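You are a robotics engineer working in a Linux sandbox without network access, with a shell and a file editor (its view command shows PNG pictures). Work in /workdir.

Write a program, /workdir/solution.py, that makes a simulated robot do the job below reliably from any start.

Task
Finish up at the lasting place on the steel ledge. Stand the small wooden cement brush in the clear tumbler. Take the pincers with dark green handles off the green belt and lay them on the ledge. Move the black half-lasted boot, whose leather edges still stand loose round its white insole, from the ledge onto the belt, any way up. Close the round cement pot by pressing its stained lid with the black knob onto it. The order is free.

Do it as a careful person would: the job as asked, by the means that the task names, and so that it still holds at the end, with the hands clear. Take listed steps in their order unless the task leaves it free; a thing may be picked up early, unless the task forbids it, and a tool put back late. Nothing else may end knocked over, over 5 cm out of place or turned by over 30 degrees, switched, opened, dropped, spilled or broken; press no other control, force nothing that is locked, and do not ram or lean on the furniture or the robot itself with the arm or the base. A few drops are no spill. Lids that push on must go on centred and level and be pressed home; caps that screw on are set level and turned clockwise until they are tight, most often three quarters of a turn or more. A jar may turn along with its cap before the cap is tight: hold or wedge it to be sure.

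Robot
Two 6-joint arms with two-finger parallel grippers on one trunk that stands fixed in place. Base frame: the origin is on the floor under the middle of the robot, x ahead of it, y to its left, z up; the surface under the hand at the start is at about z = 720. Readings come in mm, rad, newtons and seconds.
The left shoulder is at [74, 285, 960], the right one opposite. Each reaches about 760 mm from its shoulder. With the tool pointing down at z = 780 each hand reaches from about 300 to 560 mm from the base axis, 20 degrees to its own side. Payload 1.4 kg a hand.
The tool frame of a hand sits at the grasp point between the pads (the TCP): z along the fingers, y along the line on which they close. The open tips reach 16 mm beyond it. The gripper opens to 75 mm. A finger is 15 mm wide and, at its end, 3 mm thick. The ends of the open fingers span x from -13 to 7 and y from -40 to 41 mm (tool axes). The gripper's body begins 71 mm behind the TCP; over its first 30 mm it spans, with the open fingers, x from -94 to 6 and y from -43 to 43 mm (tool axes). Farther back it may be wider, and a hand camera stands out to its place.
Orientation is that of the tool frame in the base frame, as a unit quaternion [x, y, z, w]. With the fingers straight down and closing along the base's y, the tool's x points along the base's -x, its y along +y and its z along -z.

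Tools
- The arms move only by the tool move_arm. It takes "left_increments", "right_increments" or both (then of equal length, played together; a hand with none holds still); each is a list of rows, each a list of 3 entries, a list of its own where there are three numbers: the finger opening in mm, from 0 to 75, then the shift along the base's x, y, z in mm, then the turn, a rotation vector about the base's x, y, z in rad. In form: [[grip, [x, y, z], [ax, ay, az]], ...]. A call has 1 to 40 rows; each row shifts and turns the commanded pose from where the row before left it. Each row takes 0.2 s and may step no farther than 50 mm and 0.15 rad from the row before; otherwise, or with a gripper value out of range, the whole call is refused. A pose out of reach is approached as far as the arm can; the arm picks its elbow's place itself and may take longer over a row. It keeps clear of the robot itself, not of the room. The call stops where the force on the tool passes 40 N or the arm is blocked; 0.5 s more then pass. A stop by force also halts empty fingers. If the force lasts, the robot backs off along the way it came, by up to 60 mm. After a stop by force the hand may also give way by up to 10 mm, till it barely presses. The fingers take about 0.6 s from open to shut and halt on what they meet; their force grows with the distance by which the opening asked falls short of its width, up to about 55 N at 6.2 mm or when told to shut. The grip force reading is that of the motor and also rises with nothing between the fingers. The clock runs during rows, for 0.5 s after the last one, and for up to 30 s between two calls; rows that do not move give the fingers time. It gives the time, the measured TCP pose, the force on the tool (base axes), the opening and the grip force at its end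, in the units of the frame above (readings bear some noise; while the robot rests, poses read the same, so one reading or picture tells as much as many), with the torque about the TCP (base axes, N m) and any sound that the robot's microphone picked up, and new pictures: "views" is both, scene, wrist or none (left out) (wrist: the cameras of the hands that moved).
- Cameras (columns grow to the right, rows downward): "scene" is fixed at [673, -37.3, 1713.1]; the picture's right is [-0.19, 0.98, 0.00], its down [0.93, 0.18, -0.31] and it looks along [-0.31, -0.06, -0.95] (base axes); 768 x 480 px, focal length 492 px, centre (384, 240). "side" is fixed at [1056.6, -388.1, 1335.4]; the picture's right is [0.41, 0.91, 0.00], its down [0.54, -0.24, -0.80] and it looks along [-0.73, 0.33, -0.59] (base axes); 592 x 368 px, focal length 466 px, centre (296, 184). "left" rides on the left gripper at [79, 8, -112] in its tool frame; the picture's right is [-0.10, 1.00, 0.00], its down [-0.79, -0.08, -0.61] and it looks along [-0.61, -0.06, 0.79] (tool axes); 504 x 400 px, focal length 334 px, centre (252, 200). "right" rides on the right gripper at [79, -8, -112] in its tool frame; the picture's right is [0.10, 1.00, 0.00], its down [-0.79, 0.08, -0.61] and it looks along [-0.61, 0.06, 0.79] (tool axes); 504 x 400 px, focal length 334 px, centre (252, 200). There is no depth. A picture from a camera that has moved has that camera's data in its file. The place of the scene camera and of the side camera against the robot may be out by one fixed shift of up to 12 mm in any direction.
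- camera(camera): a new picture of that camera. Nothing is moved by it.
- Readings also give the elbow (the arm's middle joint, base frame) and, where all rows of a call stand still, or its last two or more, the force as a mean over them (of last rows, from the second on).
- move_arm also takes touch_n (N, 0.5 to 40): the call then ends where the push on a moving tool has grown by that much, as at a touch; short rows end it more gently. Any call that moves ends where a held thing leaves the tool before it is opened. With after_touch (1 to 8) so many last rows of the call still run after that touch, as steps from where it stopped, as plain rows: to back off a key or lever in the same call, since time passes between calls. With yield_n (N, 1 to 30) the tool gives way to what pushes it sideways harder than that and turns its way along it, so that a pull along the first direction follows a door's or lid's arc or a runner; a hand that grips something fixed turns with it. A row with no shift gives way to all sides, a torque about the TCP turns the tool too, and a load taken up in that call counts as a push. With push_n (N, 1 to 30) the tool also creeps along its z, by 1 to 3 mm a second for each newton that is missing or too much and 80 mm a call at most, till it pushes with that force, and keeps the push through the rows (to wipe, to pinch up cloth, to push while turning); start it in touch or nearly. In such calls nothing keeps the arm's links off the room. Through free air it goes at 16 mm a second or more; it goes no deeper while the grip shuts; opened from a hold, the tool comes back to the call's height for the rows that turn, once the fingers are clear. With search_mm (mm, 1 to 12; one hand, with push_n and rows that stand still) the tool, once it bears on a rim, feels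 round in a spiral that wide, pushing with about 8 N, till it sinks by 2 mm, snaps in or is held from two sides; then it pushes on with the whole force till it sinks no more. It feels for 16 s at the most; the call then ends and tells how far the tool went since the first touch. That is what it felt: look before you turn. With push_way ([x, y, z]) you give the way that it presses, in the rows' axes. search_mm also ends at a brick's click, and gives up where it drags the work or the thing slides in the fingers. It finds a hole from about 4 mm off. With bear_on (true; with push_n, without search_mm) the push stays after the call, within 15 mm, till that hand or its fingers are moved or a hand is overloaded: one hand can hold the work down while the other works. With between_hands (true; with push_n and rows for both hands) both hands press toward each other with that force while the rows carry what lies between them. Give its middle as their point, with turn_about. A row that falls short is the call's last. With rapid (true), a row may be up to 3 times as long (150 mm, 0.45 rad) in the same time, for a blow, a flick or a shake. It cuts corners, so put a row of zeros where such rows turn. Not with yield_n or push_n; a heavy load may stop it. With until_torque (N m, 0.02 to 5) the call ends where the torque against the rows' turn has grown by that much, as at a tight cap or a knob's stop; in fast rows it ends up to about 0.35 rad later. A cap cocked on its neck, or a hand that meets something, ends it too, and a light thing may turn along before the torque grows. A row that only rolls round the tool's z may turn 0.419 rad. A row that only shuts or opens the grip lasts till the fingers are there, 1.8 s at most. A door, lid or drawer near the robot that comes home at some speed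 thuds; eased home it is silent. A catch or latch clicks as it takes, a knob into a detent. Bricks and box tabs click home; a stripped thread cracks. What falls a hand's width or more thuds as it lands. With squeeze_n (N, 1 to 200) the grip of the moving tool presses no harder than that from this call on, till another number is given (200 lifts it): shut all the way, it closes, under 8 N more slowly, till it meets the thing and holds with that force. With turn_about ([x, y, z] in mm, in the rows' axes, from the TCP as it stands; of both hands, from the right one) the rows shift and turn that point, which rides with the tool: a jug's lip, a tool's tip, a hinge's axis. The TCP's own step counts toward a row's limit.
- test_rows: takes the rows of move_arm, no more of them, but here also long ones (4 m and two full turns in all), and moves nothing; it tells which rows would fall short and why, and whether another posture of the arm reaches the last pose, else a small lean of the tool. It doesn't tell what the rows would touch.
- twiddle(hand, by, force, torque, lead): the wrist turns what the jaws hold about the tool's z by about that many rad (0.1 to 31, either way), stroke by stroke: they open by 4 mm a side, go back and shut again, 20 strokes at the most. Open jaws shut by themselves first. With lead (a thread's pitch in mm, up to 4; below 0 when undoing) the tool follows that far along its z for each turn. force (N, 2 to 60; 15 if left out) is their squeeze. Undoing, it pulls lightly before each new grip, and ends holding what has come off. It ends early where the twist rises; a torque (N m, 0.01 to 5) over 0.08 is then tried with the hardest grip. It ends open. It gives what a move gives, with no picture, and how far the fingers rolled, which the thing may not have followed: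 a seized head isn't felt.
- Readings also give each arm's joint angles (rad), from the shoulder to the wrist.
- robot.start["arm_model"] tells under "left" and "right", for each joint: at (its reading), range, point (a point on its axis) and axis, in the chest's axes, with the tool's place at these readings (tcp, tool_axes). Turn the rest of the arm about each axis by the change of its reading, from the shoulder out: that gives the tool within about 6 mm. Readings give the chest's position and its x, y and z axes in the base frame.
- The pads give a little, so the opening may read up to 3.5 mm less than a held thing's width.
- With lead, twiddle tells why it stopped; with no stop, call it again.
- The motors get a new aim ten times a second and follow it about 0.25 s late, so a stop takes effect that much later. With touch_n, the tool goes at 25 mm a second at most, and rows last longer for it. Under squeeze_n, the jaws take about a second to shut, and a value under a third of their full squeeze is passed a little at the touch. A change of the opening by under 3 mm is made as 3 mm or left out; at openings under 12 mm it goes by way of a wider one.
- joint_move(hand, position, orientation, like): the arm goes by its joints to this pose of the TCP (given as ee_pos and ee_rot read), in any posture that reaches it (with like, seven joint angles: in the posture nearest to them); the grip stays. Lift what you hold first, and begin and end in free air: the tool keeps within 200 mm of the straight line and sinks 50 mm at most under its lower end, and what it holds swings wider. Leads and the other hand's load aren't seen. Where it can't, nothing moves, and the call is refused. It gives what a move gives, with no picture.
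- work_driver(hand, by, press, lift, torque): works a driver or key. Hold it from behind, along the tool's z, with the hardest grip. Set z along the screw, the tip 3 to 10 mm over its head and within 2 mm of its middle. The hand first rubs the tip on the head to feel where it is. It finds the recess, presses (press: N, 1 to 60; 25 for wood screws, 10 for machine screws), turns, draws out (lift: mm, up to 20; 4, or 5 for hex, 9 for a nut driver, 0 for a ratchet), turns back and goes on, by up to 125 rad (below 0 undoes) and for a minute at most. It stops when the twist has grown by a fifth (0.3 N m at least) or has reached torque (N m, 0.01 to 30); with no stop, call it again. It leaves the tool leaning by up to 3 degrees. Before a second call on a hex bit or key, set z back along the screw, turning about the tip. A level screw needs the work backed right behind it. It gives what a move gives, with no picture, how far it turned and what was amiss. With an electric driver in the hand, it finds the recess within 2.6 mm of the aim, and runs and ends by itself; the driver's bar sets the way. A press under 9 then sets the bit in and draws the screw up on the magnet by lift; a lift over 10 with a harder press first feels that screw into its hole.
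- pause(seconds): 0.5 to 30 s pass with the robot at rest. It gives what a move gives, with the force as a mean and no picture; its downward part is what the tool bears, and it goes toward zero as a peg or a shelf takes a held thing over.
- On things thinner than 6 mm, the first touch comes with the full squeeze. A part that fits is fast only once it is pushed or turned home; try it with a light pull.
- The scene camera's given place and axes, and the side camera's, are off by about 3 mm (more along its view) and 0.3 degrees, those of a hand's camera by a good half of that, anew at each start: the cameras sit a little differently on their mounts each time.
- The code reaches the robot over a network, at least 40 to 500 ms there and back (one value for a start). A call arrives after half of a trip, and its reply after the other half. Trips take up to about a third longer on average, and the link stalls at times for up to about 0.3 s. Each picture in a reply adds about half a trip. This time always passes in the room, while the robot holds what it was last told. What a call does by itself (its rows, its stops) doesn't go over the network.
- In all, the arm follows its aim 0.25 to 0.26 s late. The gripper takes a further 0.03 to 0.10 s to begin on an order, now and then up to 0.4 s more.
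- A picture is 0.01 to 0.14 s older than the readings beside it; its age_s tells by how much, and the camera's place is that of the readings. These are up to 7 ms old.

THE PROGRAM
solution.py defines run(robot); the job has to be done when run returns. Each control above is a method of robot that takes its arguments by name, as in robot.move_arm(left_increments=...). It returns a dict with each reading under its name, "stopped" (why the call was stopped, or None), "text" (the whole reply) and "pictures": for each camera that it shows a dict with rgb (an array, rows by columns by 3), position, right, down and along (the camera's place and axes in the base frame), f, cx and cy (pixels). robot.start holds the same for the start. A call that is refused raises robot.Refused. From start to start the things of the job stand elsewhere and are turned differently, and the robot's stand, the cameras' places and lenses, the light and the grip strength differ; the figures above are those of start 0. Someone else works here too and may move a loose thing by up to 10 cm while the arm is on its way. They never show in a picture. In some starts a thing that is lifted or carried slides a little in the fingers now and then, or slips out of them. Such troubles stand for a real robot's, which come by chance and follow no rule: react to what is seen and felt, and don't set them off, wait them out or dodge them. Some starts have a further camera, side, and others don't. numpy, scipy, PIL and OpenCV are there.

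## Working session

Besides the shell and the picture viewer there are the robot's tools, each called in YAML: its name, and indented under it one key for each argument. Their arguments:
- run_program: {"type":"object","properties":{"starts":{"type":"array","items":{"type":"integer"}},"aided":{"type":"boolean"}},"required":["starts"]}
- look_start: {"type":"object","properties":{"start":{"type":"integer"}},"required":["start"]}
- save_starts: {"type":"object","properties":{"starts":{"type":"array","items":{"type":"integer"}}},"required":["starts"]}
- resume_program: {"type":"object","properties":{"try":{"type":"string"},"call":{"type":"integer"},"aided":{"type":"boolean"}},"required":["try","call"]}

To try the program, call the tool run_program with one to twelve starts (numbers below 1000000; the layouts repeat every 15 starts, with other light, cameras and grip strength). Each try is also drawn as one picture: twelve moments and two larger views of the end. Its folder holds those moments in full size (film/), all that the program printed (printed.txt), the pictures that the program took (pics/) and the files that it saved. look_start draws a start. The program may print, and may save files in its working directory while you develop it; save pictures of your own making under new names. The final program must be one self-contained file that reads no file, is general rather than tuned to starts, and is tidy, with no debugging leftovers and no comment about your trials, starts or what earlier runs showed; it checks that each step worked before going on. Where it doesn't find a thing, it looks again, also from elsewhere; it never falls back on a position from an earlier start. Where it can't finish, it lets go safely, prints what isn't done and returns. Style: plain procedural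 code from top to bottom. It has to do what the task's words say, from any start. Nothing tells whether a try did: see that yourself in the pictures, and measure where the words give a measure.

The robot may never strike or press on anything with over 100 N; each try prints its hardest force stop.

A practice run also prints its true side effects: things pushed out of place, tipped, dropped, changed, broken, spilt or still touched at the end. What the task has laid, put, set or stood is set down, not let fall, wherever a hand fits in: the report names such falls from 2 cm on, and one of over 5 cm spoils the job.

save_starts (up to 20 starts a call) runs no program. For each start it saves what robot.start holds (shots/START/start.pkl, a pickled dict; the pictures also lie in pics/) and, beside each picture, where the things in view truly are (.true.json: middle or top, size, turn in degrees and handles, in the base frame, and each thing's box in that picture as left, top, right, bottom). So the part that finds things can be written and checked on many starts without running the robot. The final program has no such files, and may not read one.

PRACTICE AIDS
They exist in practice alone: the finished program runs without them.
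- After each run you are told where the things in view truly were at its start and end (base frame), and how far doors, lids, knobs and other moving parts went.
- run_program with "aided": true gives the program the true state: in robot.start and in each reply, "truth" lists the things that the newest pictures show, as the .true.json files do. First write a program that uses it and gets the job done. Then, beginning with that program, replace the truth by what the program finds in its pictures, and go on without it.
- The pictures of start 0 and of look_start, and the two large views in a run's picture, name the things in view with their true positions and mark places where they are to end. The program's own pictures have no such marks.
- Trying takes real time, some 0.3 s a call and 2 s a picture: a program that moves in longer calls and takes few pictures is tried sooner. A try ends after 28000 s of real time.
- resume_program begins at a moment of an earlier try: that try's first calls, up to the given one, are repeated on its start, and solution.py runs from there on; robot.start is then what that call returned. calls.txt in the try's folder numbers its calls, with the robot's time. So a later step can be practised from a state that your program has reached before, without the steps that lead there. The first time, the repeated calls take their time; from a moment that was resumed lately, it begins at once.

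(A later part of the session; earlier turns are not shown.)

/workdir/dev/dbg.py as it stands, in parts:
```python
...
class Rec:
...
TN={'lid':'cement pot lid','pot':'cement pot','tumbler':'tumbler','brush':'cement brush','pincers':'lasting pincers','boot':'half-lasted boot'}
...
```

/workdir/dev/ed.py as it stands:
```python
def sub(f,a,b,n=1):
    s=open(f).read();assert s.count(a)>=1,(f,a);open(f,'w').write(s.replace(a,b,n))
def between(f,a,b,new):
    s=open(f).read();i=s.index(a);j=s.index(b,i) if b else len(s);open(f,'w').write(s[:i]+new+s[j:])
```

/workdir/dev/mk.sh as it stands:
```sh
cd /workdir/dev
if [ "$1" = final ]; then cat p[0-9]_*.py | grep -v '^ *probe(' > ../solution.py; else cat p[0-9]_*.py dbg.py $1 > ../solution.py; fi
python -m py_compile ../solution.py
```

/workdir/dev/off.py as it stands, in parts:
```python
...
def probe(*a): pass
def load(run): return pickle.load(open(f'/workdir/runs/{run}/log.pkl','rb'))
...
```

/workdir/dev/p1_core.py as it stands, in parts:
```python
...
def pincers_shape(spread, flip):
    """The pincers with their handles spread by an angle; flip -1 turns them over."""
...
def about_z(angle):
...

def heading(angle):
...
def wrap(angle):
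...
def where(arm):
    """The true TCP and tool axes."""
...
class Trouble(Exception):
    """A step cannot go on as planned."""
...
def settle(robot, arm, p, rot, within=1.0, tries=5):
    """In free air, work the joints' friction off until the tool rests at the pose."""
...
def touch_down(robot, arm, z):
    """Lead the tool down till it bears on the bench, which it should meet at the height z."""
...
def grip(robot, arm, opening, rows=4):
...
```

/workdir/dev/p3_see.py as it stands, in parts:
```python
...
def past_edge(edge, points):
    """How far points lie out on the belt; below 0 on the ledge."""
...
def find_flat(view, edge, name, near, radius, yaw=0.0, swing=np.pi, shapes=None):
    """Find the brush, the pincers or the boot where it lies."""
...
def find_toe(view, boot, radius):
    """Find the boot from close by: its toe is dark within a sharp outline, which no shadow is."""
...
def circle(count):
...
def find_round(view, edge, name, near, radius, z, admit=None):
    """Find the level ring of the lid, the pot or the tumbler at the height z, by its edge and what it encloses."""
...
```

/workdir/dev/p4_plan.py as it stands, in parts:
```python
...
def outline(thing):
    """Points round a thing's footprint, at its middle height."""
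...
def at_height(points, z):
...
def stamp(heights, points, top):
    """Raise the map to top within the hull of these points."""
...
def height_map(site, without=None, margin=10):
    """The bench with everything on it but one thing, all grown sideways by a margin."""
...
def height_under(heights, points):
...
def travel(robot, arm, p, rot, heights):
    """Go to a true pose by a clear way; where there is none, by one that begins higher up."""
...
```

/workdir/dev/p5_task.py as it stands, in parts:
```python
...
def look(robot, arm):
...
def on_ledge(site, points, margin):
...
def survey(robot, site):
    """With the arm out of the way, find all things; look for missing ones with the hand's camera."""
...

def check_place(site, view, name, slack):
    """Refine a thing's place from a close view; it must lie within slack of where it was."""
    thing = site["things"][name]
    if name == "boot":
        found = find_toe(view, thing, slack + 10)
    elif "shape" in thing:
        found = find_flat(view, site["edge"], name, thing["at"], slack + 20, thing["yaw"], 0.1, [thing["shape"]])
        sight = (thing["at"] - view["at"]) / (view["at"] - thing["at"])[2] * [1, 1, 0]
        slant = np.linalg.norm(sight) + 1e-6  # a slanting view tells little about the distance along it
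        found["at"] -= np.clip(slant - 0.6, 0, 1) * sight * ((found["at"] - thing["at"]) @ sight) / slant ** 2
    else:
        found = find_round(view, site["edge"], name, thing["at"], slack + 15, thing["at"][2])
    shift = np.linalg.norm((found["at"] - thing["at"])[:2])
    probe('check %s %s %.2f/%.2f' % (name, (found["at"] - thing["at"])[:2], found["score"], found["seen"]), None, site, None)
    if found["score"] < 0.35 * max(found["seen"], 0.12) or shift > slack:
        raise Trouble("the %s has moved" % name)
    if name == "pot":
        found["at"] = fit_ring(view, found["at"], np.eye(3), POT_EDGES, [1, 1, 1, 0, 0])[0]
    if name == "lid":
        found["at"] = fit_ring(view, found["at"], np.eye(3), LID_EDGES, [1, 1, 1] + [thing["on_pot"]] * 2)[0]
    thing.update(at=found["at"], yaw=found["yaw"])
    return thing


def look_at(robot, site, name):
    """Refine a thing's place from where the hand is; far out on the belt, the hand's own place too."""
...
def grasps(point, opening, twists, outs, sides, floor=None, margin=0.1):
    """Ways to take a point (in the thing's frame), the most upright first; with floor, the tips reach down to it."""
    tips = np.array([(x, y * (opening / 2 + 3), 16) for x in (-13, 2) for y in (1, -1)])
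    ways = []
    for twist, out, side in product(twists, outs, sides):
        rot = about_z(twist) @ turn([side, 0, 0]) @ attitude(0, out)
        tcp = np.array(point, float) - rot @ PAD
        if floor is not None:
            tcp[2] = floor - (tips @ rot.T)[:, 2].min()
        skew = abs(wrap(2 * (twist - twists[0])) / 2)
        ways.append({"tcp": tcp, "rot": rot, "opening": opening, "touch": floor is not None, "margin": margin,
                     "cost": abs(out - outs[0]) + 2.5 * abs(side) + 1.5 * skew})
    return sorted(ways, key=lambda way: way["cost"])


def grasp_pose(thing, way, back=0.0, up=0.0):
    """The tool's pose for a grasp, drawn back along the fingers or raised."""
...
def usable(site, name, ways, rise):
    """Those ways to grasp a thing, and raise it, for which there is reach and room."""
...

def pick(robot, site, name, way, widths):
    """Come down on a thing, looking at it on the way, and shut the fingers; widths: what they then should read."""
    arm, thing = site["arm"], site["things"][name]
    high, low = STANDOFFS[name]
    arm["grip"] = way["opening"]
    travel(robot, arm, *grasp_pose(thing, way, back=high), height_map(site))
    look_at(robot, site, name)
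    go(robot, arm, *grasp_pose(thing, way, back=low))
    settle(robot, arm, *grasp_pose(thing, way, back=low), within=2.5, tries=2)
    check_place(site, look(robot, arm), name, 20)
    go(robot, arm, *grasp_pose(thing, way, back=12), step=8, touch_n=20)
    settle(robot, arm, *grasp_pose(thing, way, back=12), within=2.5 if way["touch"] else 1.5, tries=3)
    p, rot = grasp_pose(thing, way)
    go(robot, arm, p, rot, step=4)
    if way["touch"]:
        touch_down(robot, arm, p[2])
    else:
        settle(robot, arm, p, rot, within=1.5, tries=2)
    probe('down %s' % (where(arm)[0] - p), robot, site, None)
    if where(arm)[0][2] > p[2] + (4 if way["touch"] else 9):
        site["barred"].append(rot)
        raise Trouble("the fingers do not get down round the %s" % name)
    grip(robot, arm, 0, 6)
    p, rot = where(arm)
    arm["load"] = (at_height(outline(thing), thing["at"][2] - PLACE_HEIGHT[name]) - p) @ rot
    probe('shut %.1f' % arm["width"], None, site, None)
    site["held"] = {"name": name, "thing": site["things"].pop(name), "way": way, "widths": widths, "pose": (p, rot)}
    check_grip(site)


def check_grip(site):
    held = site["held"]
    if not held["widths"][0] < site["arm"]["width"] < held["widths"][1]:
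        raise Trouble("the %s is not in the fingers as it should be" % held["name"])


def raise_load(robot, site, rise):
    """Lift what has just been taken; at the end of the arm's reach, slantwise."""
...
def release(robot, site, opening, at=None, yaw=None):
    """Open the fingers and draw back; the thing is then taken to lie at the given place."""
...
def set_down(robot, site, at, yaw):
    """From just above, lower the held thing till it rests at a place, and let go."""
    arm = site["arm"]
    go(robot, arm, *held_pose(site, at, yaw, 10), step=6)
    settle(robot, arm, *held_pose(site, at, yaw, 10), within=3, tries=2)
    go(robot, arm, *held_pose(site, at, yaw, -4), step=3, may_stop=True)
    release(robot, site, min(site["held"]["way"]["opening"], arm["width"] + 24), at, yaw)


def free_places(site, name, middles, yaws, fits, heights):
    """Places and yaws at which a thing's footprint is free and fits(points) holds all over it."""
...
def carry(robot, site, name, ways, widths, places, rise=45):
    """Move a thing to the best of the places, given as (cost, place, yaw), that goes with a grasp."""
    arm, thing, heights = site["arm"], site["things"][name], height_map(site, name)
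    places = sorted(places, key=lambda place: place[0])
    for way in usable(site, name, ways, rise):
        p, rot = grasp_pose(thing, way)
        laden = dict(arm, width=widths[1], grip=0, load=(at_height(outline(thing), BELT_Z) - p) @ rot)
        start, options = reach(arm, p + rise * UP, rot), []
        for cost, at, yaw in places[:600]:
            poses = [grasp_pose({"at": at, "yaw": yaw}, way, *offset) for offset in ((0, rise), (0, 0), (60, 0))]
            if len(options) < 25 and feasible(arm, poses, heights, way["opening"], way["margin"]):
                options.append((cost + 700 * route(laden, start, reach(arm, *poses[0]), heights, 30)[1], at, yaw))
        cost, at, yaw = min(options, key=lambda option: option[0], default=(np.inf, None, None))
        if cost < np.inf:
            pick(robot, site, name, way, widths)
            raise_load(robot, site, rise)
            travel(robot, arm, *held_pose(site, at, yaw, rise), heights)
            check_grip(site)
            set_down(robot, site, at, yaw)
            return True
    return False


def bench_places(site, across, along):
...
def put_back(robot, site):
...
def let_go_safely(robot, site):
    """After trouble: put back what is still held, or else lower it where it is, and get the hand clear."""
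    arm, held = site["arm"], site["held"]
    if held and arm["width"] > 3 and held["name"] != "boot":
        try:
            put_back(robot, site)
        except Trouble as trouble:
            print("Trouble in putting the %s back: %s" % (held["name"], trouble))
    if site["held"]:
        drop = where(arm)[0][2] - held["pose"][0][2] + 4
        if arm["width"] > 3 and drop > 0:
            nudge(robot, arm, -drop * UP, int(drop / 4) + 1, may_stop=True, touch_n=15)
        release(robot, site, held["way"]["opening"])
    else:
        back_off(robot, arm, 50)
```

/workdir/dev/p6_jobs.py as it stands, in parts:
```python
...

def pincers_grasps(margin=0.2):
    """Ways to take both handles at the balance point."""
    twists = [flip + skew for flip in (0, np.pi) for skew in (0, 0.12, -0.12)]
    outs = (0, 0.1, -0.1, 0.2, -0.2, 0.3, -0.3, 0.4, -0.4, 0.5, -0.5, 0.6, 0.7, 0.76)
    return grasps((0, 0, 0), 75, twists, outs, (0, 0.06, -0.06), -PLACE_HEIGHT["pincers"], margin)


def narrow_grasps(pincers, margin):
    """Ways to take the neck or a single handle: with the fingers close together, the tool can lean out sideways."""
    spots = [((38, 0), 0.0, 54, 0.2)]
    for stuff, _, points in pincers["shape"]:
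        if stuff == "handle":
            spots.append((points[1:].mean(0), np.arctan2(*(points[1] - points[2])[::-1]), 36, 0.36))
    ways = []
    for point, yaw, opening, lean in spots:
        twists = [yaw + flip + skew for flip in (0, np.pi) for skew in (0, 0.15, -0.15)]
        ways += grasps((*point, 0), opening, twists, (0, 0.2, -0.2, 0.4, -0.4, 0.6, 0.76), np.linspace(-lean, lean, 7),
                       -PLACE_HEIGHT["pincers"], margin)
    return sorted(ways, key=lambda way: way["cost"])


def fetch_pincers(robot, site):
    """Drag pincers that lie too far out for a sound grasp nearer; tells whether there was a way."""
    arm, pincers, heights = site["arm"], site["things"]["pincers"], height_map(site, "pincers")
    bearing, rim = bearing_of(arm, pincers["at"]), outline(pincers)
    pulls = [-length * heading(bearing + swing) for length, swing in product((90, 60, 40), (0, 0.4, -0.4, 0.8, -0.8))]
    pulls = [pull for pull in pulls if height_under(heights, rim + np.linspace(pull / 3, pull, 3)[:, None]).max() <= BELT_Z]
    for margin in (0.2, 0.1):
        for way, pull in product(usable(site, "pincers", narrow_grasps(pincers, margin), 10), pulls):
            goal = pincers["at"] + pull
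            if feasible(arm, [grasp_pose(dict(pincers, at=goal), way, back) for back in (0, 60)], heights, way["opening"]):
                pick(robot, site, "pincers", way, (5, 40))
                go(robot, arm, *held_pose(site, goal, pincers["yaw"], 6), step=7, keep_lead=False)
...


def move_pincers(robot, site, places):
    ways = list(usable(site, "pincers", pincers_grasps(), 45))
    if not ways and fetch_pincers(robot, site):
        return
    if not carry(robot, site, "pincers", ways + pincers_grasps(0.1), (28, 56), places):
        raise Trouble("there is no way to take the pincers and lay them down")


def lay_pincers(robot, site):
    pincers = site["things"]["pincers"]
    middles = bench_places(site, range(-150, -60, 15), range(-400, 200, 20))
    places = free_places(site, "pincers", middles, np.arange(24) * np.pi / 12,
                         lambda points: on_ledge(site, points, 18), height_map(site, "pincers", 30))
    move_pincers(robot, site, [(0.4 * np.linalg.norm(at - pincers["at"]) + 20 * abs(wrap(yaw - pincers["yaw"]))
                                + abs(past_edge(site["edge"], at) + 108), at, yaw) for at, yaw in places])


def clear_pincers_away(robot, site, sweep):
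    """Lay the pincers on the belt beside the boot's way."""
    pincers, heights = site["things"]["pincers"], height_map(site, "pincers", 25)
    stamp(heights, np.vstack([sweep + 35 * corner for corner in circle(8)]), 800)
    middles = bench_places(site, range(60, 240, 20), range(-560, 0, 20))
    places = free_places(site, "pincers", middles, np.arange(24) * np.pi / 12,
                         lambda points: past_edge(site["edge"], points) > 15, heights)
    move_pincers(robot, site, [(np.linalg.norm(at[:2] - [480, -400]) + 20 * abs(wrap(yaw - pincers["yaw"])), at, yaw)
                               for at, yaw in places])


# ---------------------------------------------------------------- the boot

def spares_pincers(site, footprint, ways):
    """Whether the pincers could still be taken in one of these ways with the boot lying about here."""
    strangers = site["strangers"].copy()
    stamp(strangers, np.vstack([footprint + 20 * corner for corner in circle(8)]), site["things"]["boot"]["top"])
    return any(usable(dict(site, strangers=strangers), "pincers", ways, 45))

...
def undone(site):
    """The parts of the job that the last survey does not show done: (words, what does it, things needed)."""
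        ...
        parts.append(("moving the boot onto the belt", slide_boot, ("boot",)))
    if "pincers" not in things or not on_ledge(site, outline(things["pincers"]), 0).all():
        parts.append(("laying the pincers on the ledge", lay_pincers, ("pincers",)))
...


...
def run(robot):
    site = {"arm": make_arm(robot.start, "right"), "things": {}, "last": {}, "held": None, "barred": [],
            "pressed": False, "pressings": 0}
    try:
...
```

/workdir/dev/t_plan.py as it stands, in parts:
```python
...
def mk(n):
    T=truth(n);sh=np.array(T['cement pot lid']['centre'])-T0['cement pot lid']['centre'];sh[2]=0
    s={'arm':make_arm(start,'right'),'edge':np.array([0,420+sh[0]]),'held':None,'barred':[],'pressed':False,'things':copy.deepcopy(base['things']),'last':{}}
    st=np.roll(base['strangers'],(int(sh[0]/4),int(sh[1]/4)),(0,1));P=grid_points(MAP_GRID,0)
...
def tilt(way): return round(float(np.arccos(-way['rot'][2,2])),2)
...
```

View /tmp/m0.png

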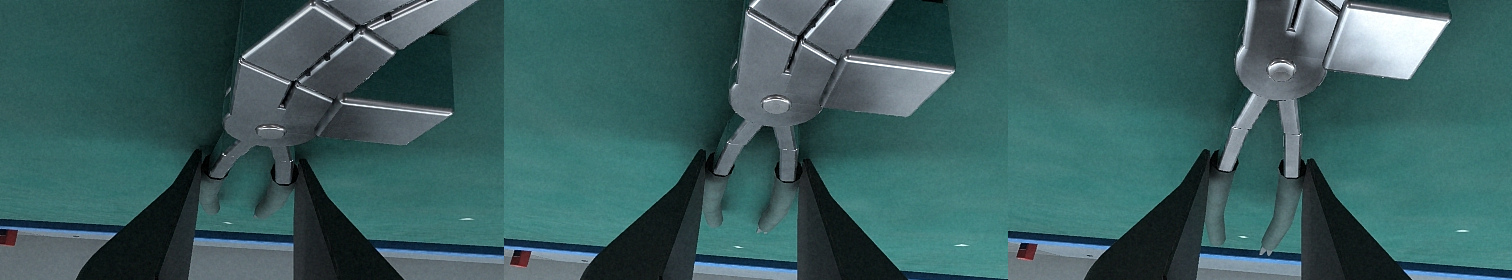

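```bash
cd /workdir/dev; cat x_lid.py | head -20; cat > /tmp/e.py <<'P'
exec(open('ed.py').read())
between('p5_task.py','''    if where(arm)[0][2] > p[2] + (4''','''    grip(robot, arm, 0, 6)''','''    short = where(arm)[0][2] - p[2]
    if short > (site["touch"] + 6 if way["touch"] else 9):
        site["barred"].append(rot)
        site["touch"] += 2
        raise Trouble("the fingers do not get down round the %s" % name)
    if way["touch"]:
        site["touch"] = short
''')
sub('p6_jobs.py','''"barred": [],
            "pressed"''','''"barred": [],
            "touch": 3.0, "pressed"''')
sub('p5_task.py','for x in (-13, 2) for y','for x in (-8, 3) for y')
sub('p5_task.py','''    if found["score"] < 0.35 * max(found["seen"], 0.12) or shift > slack:''','''    if found["score"] < least * max(found["seen"], 0.12) or shift > slack:''')
sub('p5_task.py','''    thing = site["things"][name]
    if name == "boot":
        found = find_toe''','''    thing, least = site["things"][name], 0.2 if name == "pincers" else 0.35
    if name == "boot":
        found = find_toe''')
sub('p5_task.py','raise Trouble("the %s has moved" % name)','raise Trouble("the %s cannot be seen where expected" % name)')
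P
python /tmp/e.py; cat > x_bal.py <<'P'
def run(robot):
    global REC
    REC=robot=Rec(robot)
    site=pickle.load(open('/workdir/runs/024_start158/site249.pkl','rb'));site['touch']=0.;arm=site['arm']
    def show(tag):
        robot.camera(camera='scene');robot.camera(camera='right');t=robot.T[TN['pincers']];p,R=where(arm);h=site['held']
        print(tag,arm['width'],(np.array(t['centre'])-p)@about_z(h['thing']['yaw']),t['tilt'],end=' | ')
    for x in (0,8,14,20,26):
        way=next(usable(site,'pincers',grasps((x,0,0),75,(0,np.pi),(0,.1,-.1),(0,),-10,0.2),45))
        try:
            pick(robot,site,'pincers',way,(10,60));show(f'\n{x} {way["rot"][:,0].round(1)}')
            raise_load(robot,site,60);show('up');robot.pause(seconds=5);show('5s')
            put_back(robot,site)
        except Trouble as e: print(str(e)[-60:]);let_go_safely(robot,site)
        survey(robot,site)
P
sh mk.sh x_bal.py
```

```text
_op=over_pot;OFF=[np.zeros(3)]
def over_pot(pot,centre,axes,rot,gap): return _op(pot+OFF[0],centre,axes,rot,gap)
def undone(site):
    return [] if site['pressed'] else [("closing the cement pot", close_pot, ("lid", "pot"))]
_r2=run
def run(robot):
    a=robot.start['right_ee_pos'][0]*7.3;OFF[0]=4.5*heading(a);print(OFF[0]);_r2(robot)
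TRIES=2
```

resume_program:
  try: "024_start158"
  call: 249
  aided: true

```text
start 158: the program crashed; ended at 431 s after 7 calls; force stops 0; side effects: none; picture: runs/026_start158/film.png
truly, at the start (base frame, mm): cement brush middle [457.0, -310.0, 720.0], turned 0.0 degrees; tea glass top [259.0, 94.0, 732.0], turned -95.0 degrees; lasting pincers middle [648.0, -157.0, 724.0], turned 166.0 degrees; steel ledge top [307.0, 350.0, 720.0], turned 0.0 degrees; half-lasted boot middle [330.0, -181.0, 755.0], turned -89.0 degrees; cement pot middle [259.0, -432.0, 751.0], turned -21.0 degrees; outer ball margin of the first open boot middle [247.0, -203.0, 799.0], turned to 72.0 degrees (shut 0.0, open 125.0); tumbler middle [259.0, 94.0, 766.0], turned -95.0 degrees; outer heel margin of the first open boot middle [246.0, -130.0, 790.0], turned to 72.0 degrees (shut 0.0, open 125.0); inner ball margin of the first open boot middle [241.0, -209.0, 731.0], turned to 72.0 degrees (shut 0.0, open 125.0); inner heel margin of the first open boot middle [241.0, -135.0, 730.0], turned to 72.0 degrees (shut 0.0, open 125.0); lasted boot middle [516.0, 116.0, 749.0], turned 84.0 degrees; cement pot lid middle [510.0, -400.0, 733.0], turned 0.0 degrees
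truly, at the end (base frame, mm): cement brush middle [268.0, 130.0, 816.0], turned 165.0 degrees; tea glass top [260.0, 98.0, 732.0], turned -96.0 degrees; lasting pincers middle [554.0, -386.0, 724.0], turned 142.0 degrees; steel ledge top [307.0, 350.0, 720.0], turned 0.0 degrees; half-lasted boot middle [348.0, -166.0, 755.0], turned -84.0 degrees; cement pot middle [260.0, -432.0, 751.0], turned -21.0 degrees; cement pot lid middle [260.0, -432.0, 792.0], turned -23.0 degrees; flask cap middle [152.0, 722.0, 636.0], turned 0.0 degrees; outer ball margin of the first open boot middle [268.0, -194.0, 799.0], turned to 71.9 degrees (shut 0.0, open 125.0); lasted boot middle [526.0, 446.0, 779.0], turned -19.0 degrees; start button middle [551.0, -717.0, 788.0], slid to -0.0 (shut 0.0, open 4.0); lasted boot middle [543.0, 638.0, 779.0], turned 2.0 degrees; stop button middle [551.0, -783.0, 788.0], slid to -0.0 (shut 0.0, open 4.0)
truly, parts that move: outer ball margin of the first open boot turns from 0 (shut) to 125 (open) degrees: 72 at the start, 71.9 to 72 on the way, 71.9 at the end; outer heel margin of the first open boot turns from 0 (shut) to 125 (open) degrees: 72 at the start, 71.9 to 72 on the way, 71.9 at the end; inner ball margin of the first open boot turns from 0 (shut) to 125 (open) degrees: 72 at the start, 72 to 72 on the way, 72 at the end; inner heel margin of the first open boot turns from 0 (shut) to 125 (open) degrees: 72 at the start, 72 to 72 on the way, 72 at the end; green pincer handle turns from 0 (shut) to 32 (open) degrees: -0 at the start, -0 to -0 on the way, 0 at the end; start button slides from 0 (shut) to 4 (open) mm: -0 at the start, -0 to -0 on the way, -0 at the end; stop button slides from 0 (shut) to 4 (open) mm: -0 at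 the start, -0 to -0 on the way, -0 at the end; belt direction switch turns from -40 (shut) to 40 (open) degrees: -40 at the start, -40 to -40 on the way, -40 at the end
the pincers cannot be seen where expected
Traceback (most recent call last):
  File "solution.py", line 1573, in run
    way=next(usable(site,'pincers',grasps((x,0,0),75,(0,np.pi),(0,.1,-.1),(0,),-10,0.2),45))
StopIteration
```

```bash
cd /workdir/dev; cat > x_bal.py <<'P'
def work(robot,site):
    arm=site['arm']
    def show(tag):
        robot.camera(camera='scene');robot.camera(camera='right');t=robot.T[TN['pincers']];p,R=where(arm);h=site['held']
        print(tag,arm['width'],((np.array(t['centre'])-p)@about_z(h['thing']['yaw']))[::2].round(),t['tilt'],end=' | ')
    for x in (0,8,14,20,26):
        survey(robot,site)
        way=next(usable(site,'pincers',grasps((x,0,0),75,(0,np.pi),(0.1,-.1,.2,-.2),(0,),-10,0.1),60))
        try:
            pick(robot,site,'pincers',way,(10,60));show(f'\n{x} {way["rot"][0,0]:.1f}')
            raise_load(robot,site,60);show('up');robot.pause(seconds=5);show('5s')
            put_back(robot,site)
        except Trouble as e: print(str(e)[-60:]);let_go_safely(robot,site)
P
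sh mk.sh x_bal.py
```

```text
(no output)
```

run_program:
  starts: [10]
  aided: true

```text
start 10: the program ran to its end; ended at 308 s after 209 calls; force stops 0; side effects: none; picture: runs/027_start10/film.png
truly, at the start (base frame, mm): cement brush middle [407.0, -310.0, 720.0], turned 0.0 degrees; tea glass top [279.0, 20.0, 732.0], turned -143.0 degrees; lasting pincers middle [545.0, -136.0, 724.0], turned -168.0 degrees; steel ledge top [257.0, 350.0, 720.0], turned 0.0 degrees; half-lasted boot middle [280.0, -181.0, 755.0], turned -89.0 degrees; cement pot middle [252.0, -406.0, 751.0], turned 42.0 degrees; tumbler middle [279.0, 20.0, 766.0], turned -143.0 degrees; outer heel margin of the first open boot middle [196.0, -130.0, 790.0], turned to 72.0 degrees (shut 0.0, open 125.0); cement pot lid middle [460.0, -400.0, 733.0], turned 0.0 degrees; outer ball margin of the first open boot middle [197.0, -203.0, 799.0], turned to 72.0 degrees (shut 0.0, open 125.0); lasted boot middle [466.0, 116.0, 749.0], turned 84.0 degrees; green pincer handle middle [546.0, -110.0, 724.0], turned to 12.9 degrees (shut 0.0, open 32.0); start button middle [501.0, -717.0, 788.0], slid to -0.0 (shut 0.0, open 4.0); belt direction switch middle [564.0, -726.0, 792.0], turned to -40.0 degrees (shut -40.0, open 40.0)
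truly, at the end (base frame, mm): cement brush middle [407.0, -310.0, 720.0], turned 0.0 degrees; tea glass top [279.0, 20.0, 732.0], turned -143.0 degrees; lasting pincers middle [544.0, -132.0, 724.0], turned -165.0 degrees; steel ledge top [257.0, 350.0, 720.0], turned 0.0 degrees; half-lasted boot middle [280.0, -181.0, 755.0], turned -89.0 degrees; cement pot middle [252.0, -406.0, 751.0], turned 42.0 degrees; green pincer handle middle [552.0, -120.0, 724.0], turned to 0.0 degrees (shut 0.0, open 32.0); lasted boot middle [466.0, 116.0, 749.0], turned 84.0 degrees; cement pot lid middle [460.0, -400.0, 733.0], turned 0.0 degrees; tumbler middle [279.0, 20.0, 766.0], turned -143.0 degrees; outer heel margin of the first open boot middle [196.0, -130.0, 790.0], turned to 72.0 degrees (shut 0.0, open 125.0); outer ball margin of the first open boot middle [197.0, -203.0, 799.0], turned to 72.0 degrees (shut 0.0, open 125.0); lasted boot middle [590.0, 192.0, 749.0], turned 102.0 degrees; flask cap middle [102.0, 722.0, 636.0], turned 0.0 degrees; lasted boot middle [493.0, 638.0, 779.0], turned 2.0 degrees; lasted boot middle [476.0, 446.0, 779.0], turned -19.0 degrees
truly, parts that move: outer heel margin of the first open boot turns from 0 (shut) to 125 (open) degrees: 72 at the start, 72 to 72 on the way, 72 at the end; outer ball margin of the first open boot turns from 0 (shut) to 125 (open) degrees: 72 at the start, 72 to 72 on the way, 72 at the end; green pincer handle turns from 0 (shut) to 32 (open) degrees: 12.9 at the start, -0 to 12.9 on the way, 0 at the end; start button slides from 0 (shut) to 4 (open) mm: -0 at the start, -0 to -0 on the way, -0 at the end; belt direction switch turns from -40 (shut) to 40 (open) degrees: -40 at the start, -40 to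 -40 on the way, -40 at the end; stop button slides from 0 (shut) to 4 (open) mm: -0 at the start, -0 to -0 on the way, -0 at the end

0 1.0 44.1 [19. -6.] 1 | up 44.1 [ 20. -10.] 1 | 5s 44.1 [ 20. -10.] 1 | 
8 1.0 42.0 [11. -7.] 1 | up 42.0 [ 14. -16.] 1 | 5s 42.0 [ 14. -16.] 1 | 
14 1.0 40.8 [ 2. -5.] 1 | up 32.4 [ -1. -18.] 8 | 5s 32.4 [ -1. -18.] 8 | 
20 1.0 32.7 [-7. -5.] 1 | up 32.7 [ -4. -11.] 1 | 5s 32.7 [ -4. -11.] 1 | 
26 1.0 31.5 [-10.  -5.] 1 | ng left the tool; the commanded pose is now the measured one
Not done: closing the cement pot; standing the brush in the tumbler; moving the boot onto the belt; laying the pincers on the ledge
```

```bash
cd /workdir/dev
cat > /tmp/e.py <<'P'
exec(open('ed.py').read())
between('p5_task.py','def pick(robot','def check_grip(site)','''def take_hold(robot, site, name, way):
    """From close above, go down round a thing and shut the fingers."""
    arm, thing = site["arm"], site["things"][name]
    go(robot, arm, *grasp_pose(thing, way, back=12), step=8, touch_n=20)
    settle(robot, arm, *grasp_pose(thing, way, back=12), within=2.5 if way["touch"] else 1.5, tries=3)
    p, rot = grasp_pose(thing, way)
    go(robot, arm, p, rot, step=4)
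    if way["touch"]:
        touch_down(robot, arm, p[2])
    else:
        settle(robot, arm, p, rot, within=1.5, tries=2)
    probe('down %s' % (where(arm)[0] - p), robot, site, None)
    short = where(arm)[0][2] - p[2]
    if short > (site["touch"] + 6 if way["touch"] else 9):
        site["barred"].append(rot)
        site["touch"] += 2
        raise Trouble("the fingers do not get down round the %s" % name)
    if way["touch"]:
        site["touch"] = short
    grip(robot, arm, 0, 6)
    probe('shut %.1f' % arm["width"], None, site, None)


def pick(robot, site, name, way, widths):
    """Come down on a thing, looking at it on the way, and take it; widths: what the fingers then should read."""
    arm, thing = site["arm"], site["things"][name]
    high, low = STANDOFFS[name]
    arm["grip"] = way["opening"]
    travel(robot, arm, *grasp_pose(thing, way, back=high), height_map(site))
    look_at(robot, site, name)
    go(robot, arm, *grasp_pose(thing, way, back=low))
    settle(robot, arm, *grasp_pose(thing, way, back=low), within=2.5, tries=2)
    check_place(site, look(robot, arm), name, 20)
    take_hold(robot, site, name, way)
    for shift in (7, 14):
        if name == "pincers" and 26 < arm["width"] < widths[0] + 3.5:  # on the bare shanks, short of the sleeves
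            grip(robot, arm, way["opening"])
            take_hold(robot, site, name, dict(way, tcp=way["tcp"] - [shift, 0, 0]))
    p, rot = where(arm)
    arm["load"] = (at_height(outline(thing), thing["at"][2] - PLACE_HEIGHT[name]) - p) @ rot
    site["held"] = {"name": name, "thing": site["things"].pop(name), "way": way, "widths": widths, "pose": (p, rot)}
    check_grip(site)


''')
between('p5_task.py','def check_place(site','    probe(\'check %s','''def check_place(site, view, name, slack):
    """Refine a thing's place from a close view; it must lie within slack of where it was."""
    thing, least = site["things"][name], 0.2 if name == "pincers" else 0.35
    if name == "boot":
        found = find_toe(view, thing, slack + 10)
    elif "shape" in thing:
        found = find_flat(view, site["edge"], name, thing["at"], slack + 25, thing["yaw"], 0.1, [thing["shape"]])
    else:
        found = find_round(view, site["edge"], name, thing["at"], slack + 15, thing["at"][2])
    shift = np.linalg.norm((found["at"] - thing["at"])[:2])
    if name in ("brush", "pincers"):  # a slanting view tells little about the distance along it
        sight = (thing["at"] - view["at"]) / (view["at"] - thing["at"])[2] * [1, 1, 0]
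        slant = np.linalg.norm(sight) + 1e-6
        found["at"] -= np.clip(slant - 0.6, 0, 1) * sight * ((found["at"] - thing["at"]) @ sight) / slant ** 2
        shift = max(shift - 20, np.linalg.norm((found["at"] - thing["at"])[:2]))
''')
sub('p5_task.py','places[:600]','places')
between('p6_jobs.py','def pincers_grasps(','def narrow_grasps(','''def pincers_grasps(lean=0.3, margin=0.2):
    """Ways to take both handles near the balance point; the grip is the surer the less the tool leans."""
    twists = [flip + skew for flip in (0, np.pi) for skew in (0, 0.12, -0.12)]
    outs = sorted(np.arange(-lean, lean + 0.01, 0.1), key=abs)
    return grasps((0, 0, 0), 75, twists, outs, (0, 0.06, -0.06), -PLACE_HEIGHT["pincers"], margin)


''')
between('p6_jobs.py','def move_pincers(','# ---------------------------------------------------------------- the boot','''def move_pincers(robot, site, places):
    ways = list(usable(site, "pincers", pincers_grasps(), 45))
    if not ways and fetch_pincers(robot, site):
        return
    if not carry(robot, site, "pincers", ways + pincers_grasps(0.7, 0.1), (38, 56), places):
        raise Trouble("there is no way to take the pincers and lay them down")


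def ledge_places(site, heights):
    """The best free places for the pincers on the ledge, as (cost, place, yaw)."""
    pincers, middles = site["things"]["pincers"], bench_places(site, range(-150, -60, 15), range(-400, 200, 20))
    places = free_places(site, "pincers", middles, np.arange(24) * np.pi / 12,
                         lambda points: on_ledge(site, points, 18), heights)
    places = [(0.4 * np.linalg.norm(at - pincers["at"]) + 20 * abs(wrap(yaw - pincers["yaw"]))
               + abs(past_edge(site["edge"], at) + 108), at, yaw) for at, yaw in places]
    return sorted(places, key=lambda place: place[0])[:500]


def lay_pincers(robot, site):
    move_pincers(robot, site, ledge_places(site, height_map(site, "pincers", 30)))


def clear_pincers_away(robot, site, sweep):
    """Lay the pincers beside the boot's way: on the ledge if there is room, or else on the belt."""
    pincers, heights = site["things"]["pincers"], height_map(site, "pincers", 25)
    stamp(heights, np.vstack([sweep + 35 * corner for corner in circle(8)]), 800)
    middles = bench_places(site, range(60, 240, 20), range(-560, 0, 20))
    places = free_places(site, "pincers", middles, np.arange(24) * np.pi / 12,
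                         lambda points: past_edge(site["edge"], points) > 15, heights)
    places = [(600 + np.linalg.norm(at[:2] - [480, -400]) + 20 * abs(wrap(yaw - pincers["yaw"])), at, yaw)
              for at, yaw in places]
    move_pincers(robot, site, ledge_places(site, heights) + sorted(places, key=lambda place: place[0])[:500])


''')
P
python /tmp/e.py; cat > /tmp/b.py <<'P'
import sys;sys.path.insert(0,'/workdir/dev')
from t_plan import *
import off
# symbolic execution of the boot and pincers jobs
def fpick(robot,site,name,way,widths):
    t=site['things'].pop(name);site['held']={'name':name,'thing':t,'way':way,'pose':grasp_pose(t,way),'widths':widths};LOG.append(f"{name[:3]} t{tilt(way)} o{way['opening']} m{way['margin']}")
def fset(robot,site,at,yaw):
    h=site['held'];t=dict(h['thing'],at=at,yaw=yaw)
    if h['name']=='pincers' and h['way']['opening']>40: t['shape']=pincers_shape(0,1 if t['shape'][-1][2][:,1].mean()<0 else -1)
    site['things'][h['name']]=t;site['held']=None;LOG[-1]+=f"->{at[:2].round().astype(int).tolist()}"
off.pick=fpick;off.set_down=fset
for f in('go','travel','raise_load','check_grip'): setattr(off,f,lambda *a,**k:None)
for n in range(15):
    s,sh=mk(n);th=s['things'];LOG=[];s['pressed']=True;t0=time.time()
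    th['lid'].update(at=th['pot']['at']+5*UP,top=815.,on_pot=True);th['brush']={'at':th['tumbler']['at'],'radius':55,'top':905.}
    for k in range(8):
        u=undone(s)
        if not u: break
        try: u[0][1](None,s)
        except Trouble as e: LOG.append('FAIL '+str(e));break
    print(n,' | '.join(LOG),f'{time.time()-t0:.0f}s',flush=True)
P
cp /tmp/b.py t_seq.py; python t_seq.py
```

```text
0 pin t0.4 o54 m0.2->[568, -209] | pin t0.2 o75 m0.2->[520, -420] | boo t0.1 o64 m0.1->[508, -256] | pin t0.0 o75 m0.2->[315, -240] 4s
1 pin t0.31 o75 m0.2->[520, -400] | boo t0.1 o64 m0.1->[508, -256] | pin t0.0 o75 m0.2->[315, -280] 2s
2 pin t0.76 o54 m0.2->[604, -174] | pin t0.21 o54 m0.2->[531, -227] | pin t0.1 o75 m0.2->[270, 120] | boo t0.1 o64 m0.1->[508, -276] 6s
3 pin t0.31 o75 m0.2->[520, -420] | boo t0.1 o64 m0.1->[508, -256] | pin t0.0 o75 m0.2->[315, -180] 2s
4 pin t0.13 o54 m0.2->[538, -265] | pin t0.0 o75 m0.2->[530, -520] | boo t0.0 o64 m0.1->[558, -306] | pin t0.1 o75 m0.2->[365, -320] 12s
5 pin t0.12 o36 m0.2->[562, -163] | pin t0.06 o75 m0.2->[550, -420] | boo t0.0 o64 m0.1->[558, -206] | pin t0.0 o75 m0.2->[380, -200] 5s
6 pin t0.12 o36 m0.2->[533, -237] | pin t0.0 o75 m0.2->[550, -460] | boo t0.0 o64 m0.1->[558, -256] | pin t0.1 o75 m0.2->[365, -220] 6s
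7 pin t0.4 o54 m0.2->[553, -84] | boo t0.1 o64 m0.1->[508, -396] | pin t0.31 o75 m0.2->[315, -120] 4s
8 pin t0.6 o54 m0.2->[609, -231] | pin t0.2 o54 m0.2->[554, -303] | pin t0.1 o75 m0.2->[520, -420] | boo t0.1 o64 m0.1->[508, -256] | pin t0.0 o75 m0.2->[315, -280] 7s
9 pin t0.12 o36 m0.2->[562, -188] | pin t0.2 o75 m0.2->[520, -400] | boo t0.1 o64 m0.1->[508, -256] | pin t0.0 o75 m0.2->[315, -320] 5s
10 pin t0.2 o75 m0.2->[490, -400] | boo t0.3 o64 m0.1->[458, -256] | pin t0.0 o75 m0.2->[265, -220] 2s
11 pin t0.24 o54 m0.2->[576, -177] | pin t0.3 o75 m0.2->[540, -420] | boo t0.15 o64 m0.1->[508, -306] | pin t0.1 o75 m0.2->[315, -300] 4s
12 pin t0.12 o36 m0.2->[541, -175] | pin t0.0 o75 m0.2->[550, -420] | boo t0.0 o64 m0.1->[558, -206] | pin t0.0 o75 m0.2->[365, -300] 6s
13 pin t0.6 o54 m0.2->[630, -164] | pin t0.4 o54 m0.2->[584, -241] | pin t0.3 o75 m0.2->[540, -420] | boo t0.1 o64 m0.1->[508, -306] | pin t0.1 o75 m0.2->[315, -280] 6s
14 boo t0.1 o64 m0.1->[508, -446] | pin t0.2 o75 m0.2->[315, -160] 1s
```

```bash
cd /workdir/dev; cat > /tmp/e.py <<'P'
exec(open('ed.py').read())
sub('p6_jobs.py','def pincers_grasps(lean=0.3,','def pincers_grasps(lean=0.4,')
between('p6_jobs.py','''    pulls = [-length''','''    for margin in (0.2, 0.1):''','''    pulls = [-length * heading(bearing + swing) for length, swing in product(range(40, 170, 20), (0, 0.3, -0.3, 0.6, -0.6))]
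    pulls = [pull for pull in pulls if height_under(heights, rim + np.linspace(pull / 5, pull, 5)[:, None]).max() <= BELT_Z]
    pulls.sort(key=lambda pull: max(500, np.linalg.norm((pincers["at"] + pull - arm["points"][0])[:2]))
               + 0.3 * np.linalg.norm(pull))
''')
sub('p5_task.py','''    if site["held"]:
        drop =''','''    if site["held"]:
        site["fallen"].add(held["name"])
        drop =''')
sub('p5_task.py','''    release(robot, site, min(site["held"]["way"]''','''    site["fallen"].discard(site["held"]["name"])
    release(robot, site, min(site["held"]["way"]''')
sub('p6_jobs.py','''if "pincers" not in things or not on_ledge(site, outline(things["pincers"]), 0).all():''','''if "pincers" not in things or "pincers" in site["fallen"] or not on_ledge(site, outline(things["pincers"]), 0).all():''')
sub('p6_jobs.py','''"touch": 3.0, ''','''"fallen": set(), "touch": 3.0, ''')
sub('t_plan.py',"'barred':[],","'barred':[],'fallen':set(),")
P
python /tmp/e.py; python t_seq.py; sh mk.sh
```

```text
0 pin t0.4 o54 m0.2->[559, -191] | pin t0.2 o75 m0.2->[520, -420] | boo t0.1 o64 m0.1->[508, -256] | pin t0.0 o75 m0.2->[315, -240] 5s
1 pin t0.4 o75 m0.2->[345, 160] | boo t0.1 o64 m0.1->[508, -256] 2s
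2 pin t0.76 o54 m0.2->[536, -190] | pin t0.1 o75 m0.2->[270, 120] | boo t0.1 o64 m0.1->[508, -276] 4s
3 pin t0.4 o75 m0.2->[520, -420] | boo t0.1 o64 m0.1->[508, -256] | pin t0.0 o75 m0.2->[315, -180] 3s
4 pin t0.4 o75 m0.2->[590, -500] | boo t0.0 o64 m0.1->[558, -306] | pin t0.4 o75 m0.2->[380, -300] 3s
5 pin t0.2 o36 m0.2->[555, -159] | pin t0.06 o75 m0.2->[550, -420] | boo t0.0 o64 m0.1->[558, -206] | pin t0.0 o75 m0.2->[380, -200] 6s
6 pin t0.12 o36 m0.2->[543, -235] | pin t0.0 o75 m0.2->[550, -460] | boo t0.0 o64 m0.1->[558, -256] | pin t0.1 o75 m0.2->[365, -220] 6s
7 boo t0.1 o64 m0.1->[508, -396] | pin t0.4 o75 m0.2->[315, -140] 1s
8 pin t0.6 o54 m0.2->[614, -198] | pin t0.4 o75 m0.2->[520, -420] | boo t0.1 o64 m0.1->[508, -256] | pin t0.0 o75 m0.2->[315, -280] 5s
9 pin t0.4 o75 m0.2->[520, -400] | boo t0.1 o64 m0.1->[508, -256] | pin t0.0 o75 m0.2->[315, -320] 3s
10 pin t0.2 o75 m0.2->[490, -400] | boo t0.3 o64 m0.1->[458, -256] | pin t0.0 o75 m0.2->[265, -220] 2s
11 boo t0.15 o64 m0.1->[508, -446] | pin t0.4 o75 m0.2->[315, -200] 1s
12 pin t0.12 o36 m0.2->[532, -141] | pin t0.0 o75 m0.2->[550, -420] | boo t0.0 o64 m0.1->[558, -206] | pin t0.0 o75 m0.2->[365, -300] 6s
13 pin t0.6 o54 m0.2->[620, -157] | pin t0.4 o54 m0.2->[594, -187] | pin t0.3 o75 m0.2->[540, -420] | boo t0.1 o64 m0.1->[508, -306] | pin t0.1 o75 m0.2->[315, -280] 7s
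14 boo t0.1 o64 m0.1->[508, -446] | pin t0.2 o75 m0.2->[315, -160] 1s
```

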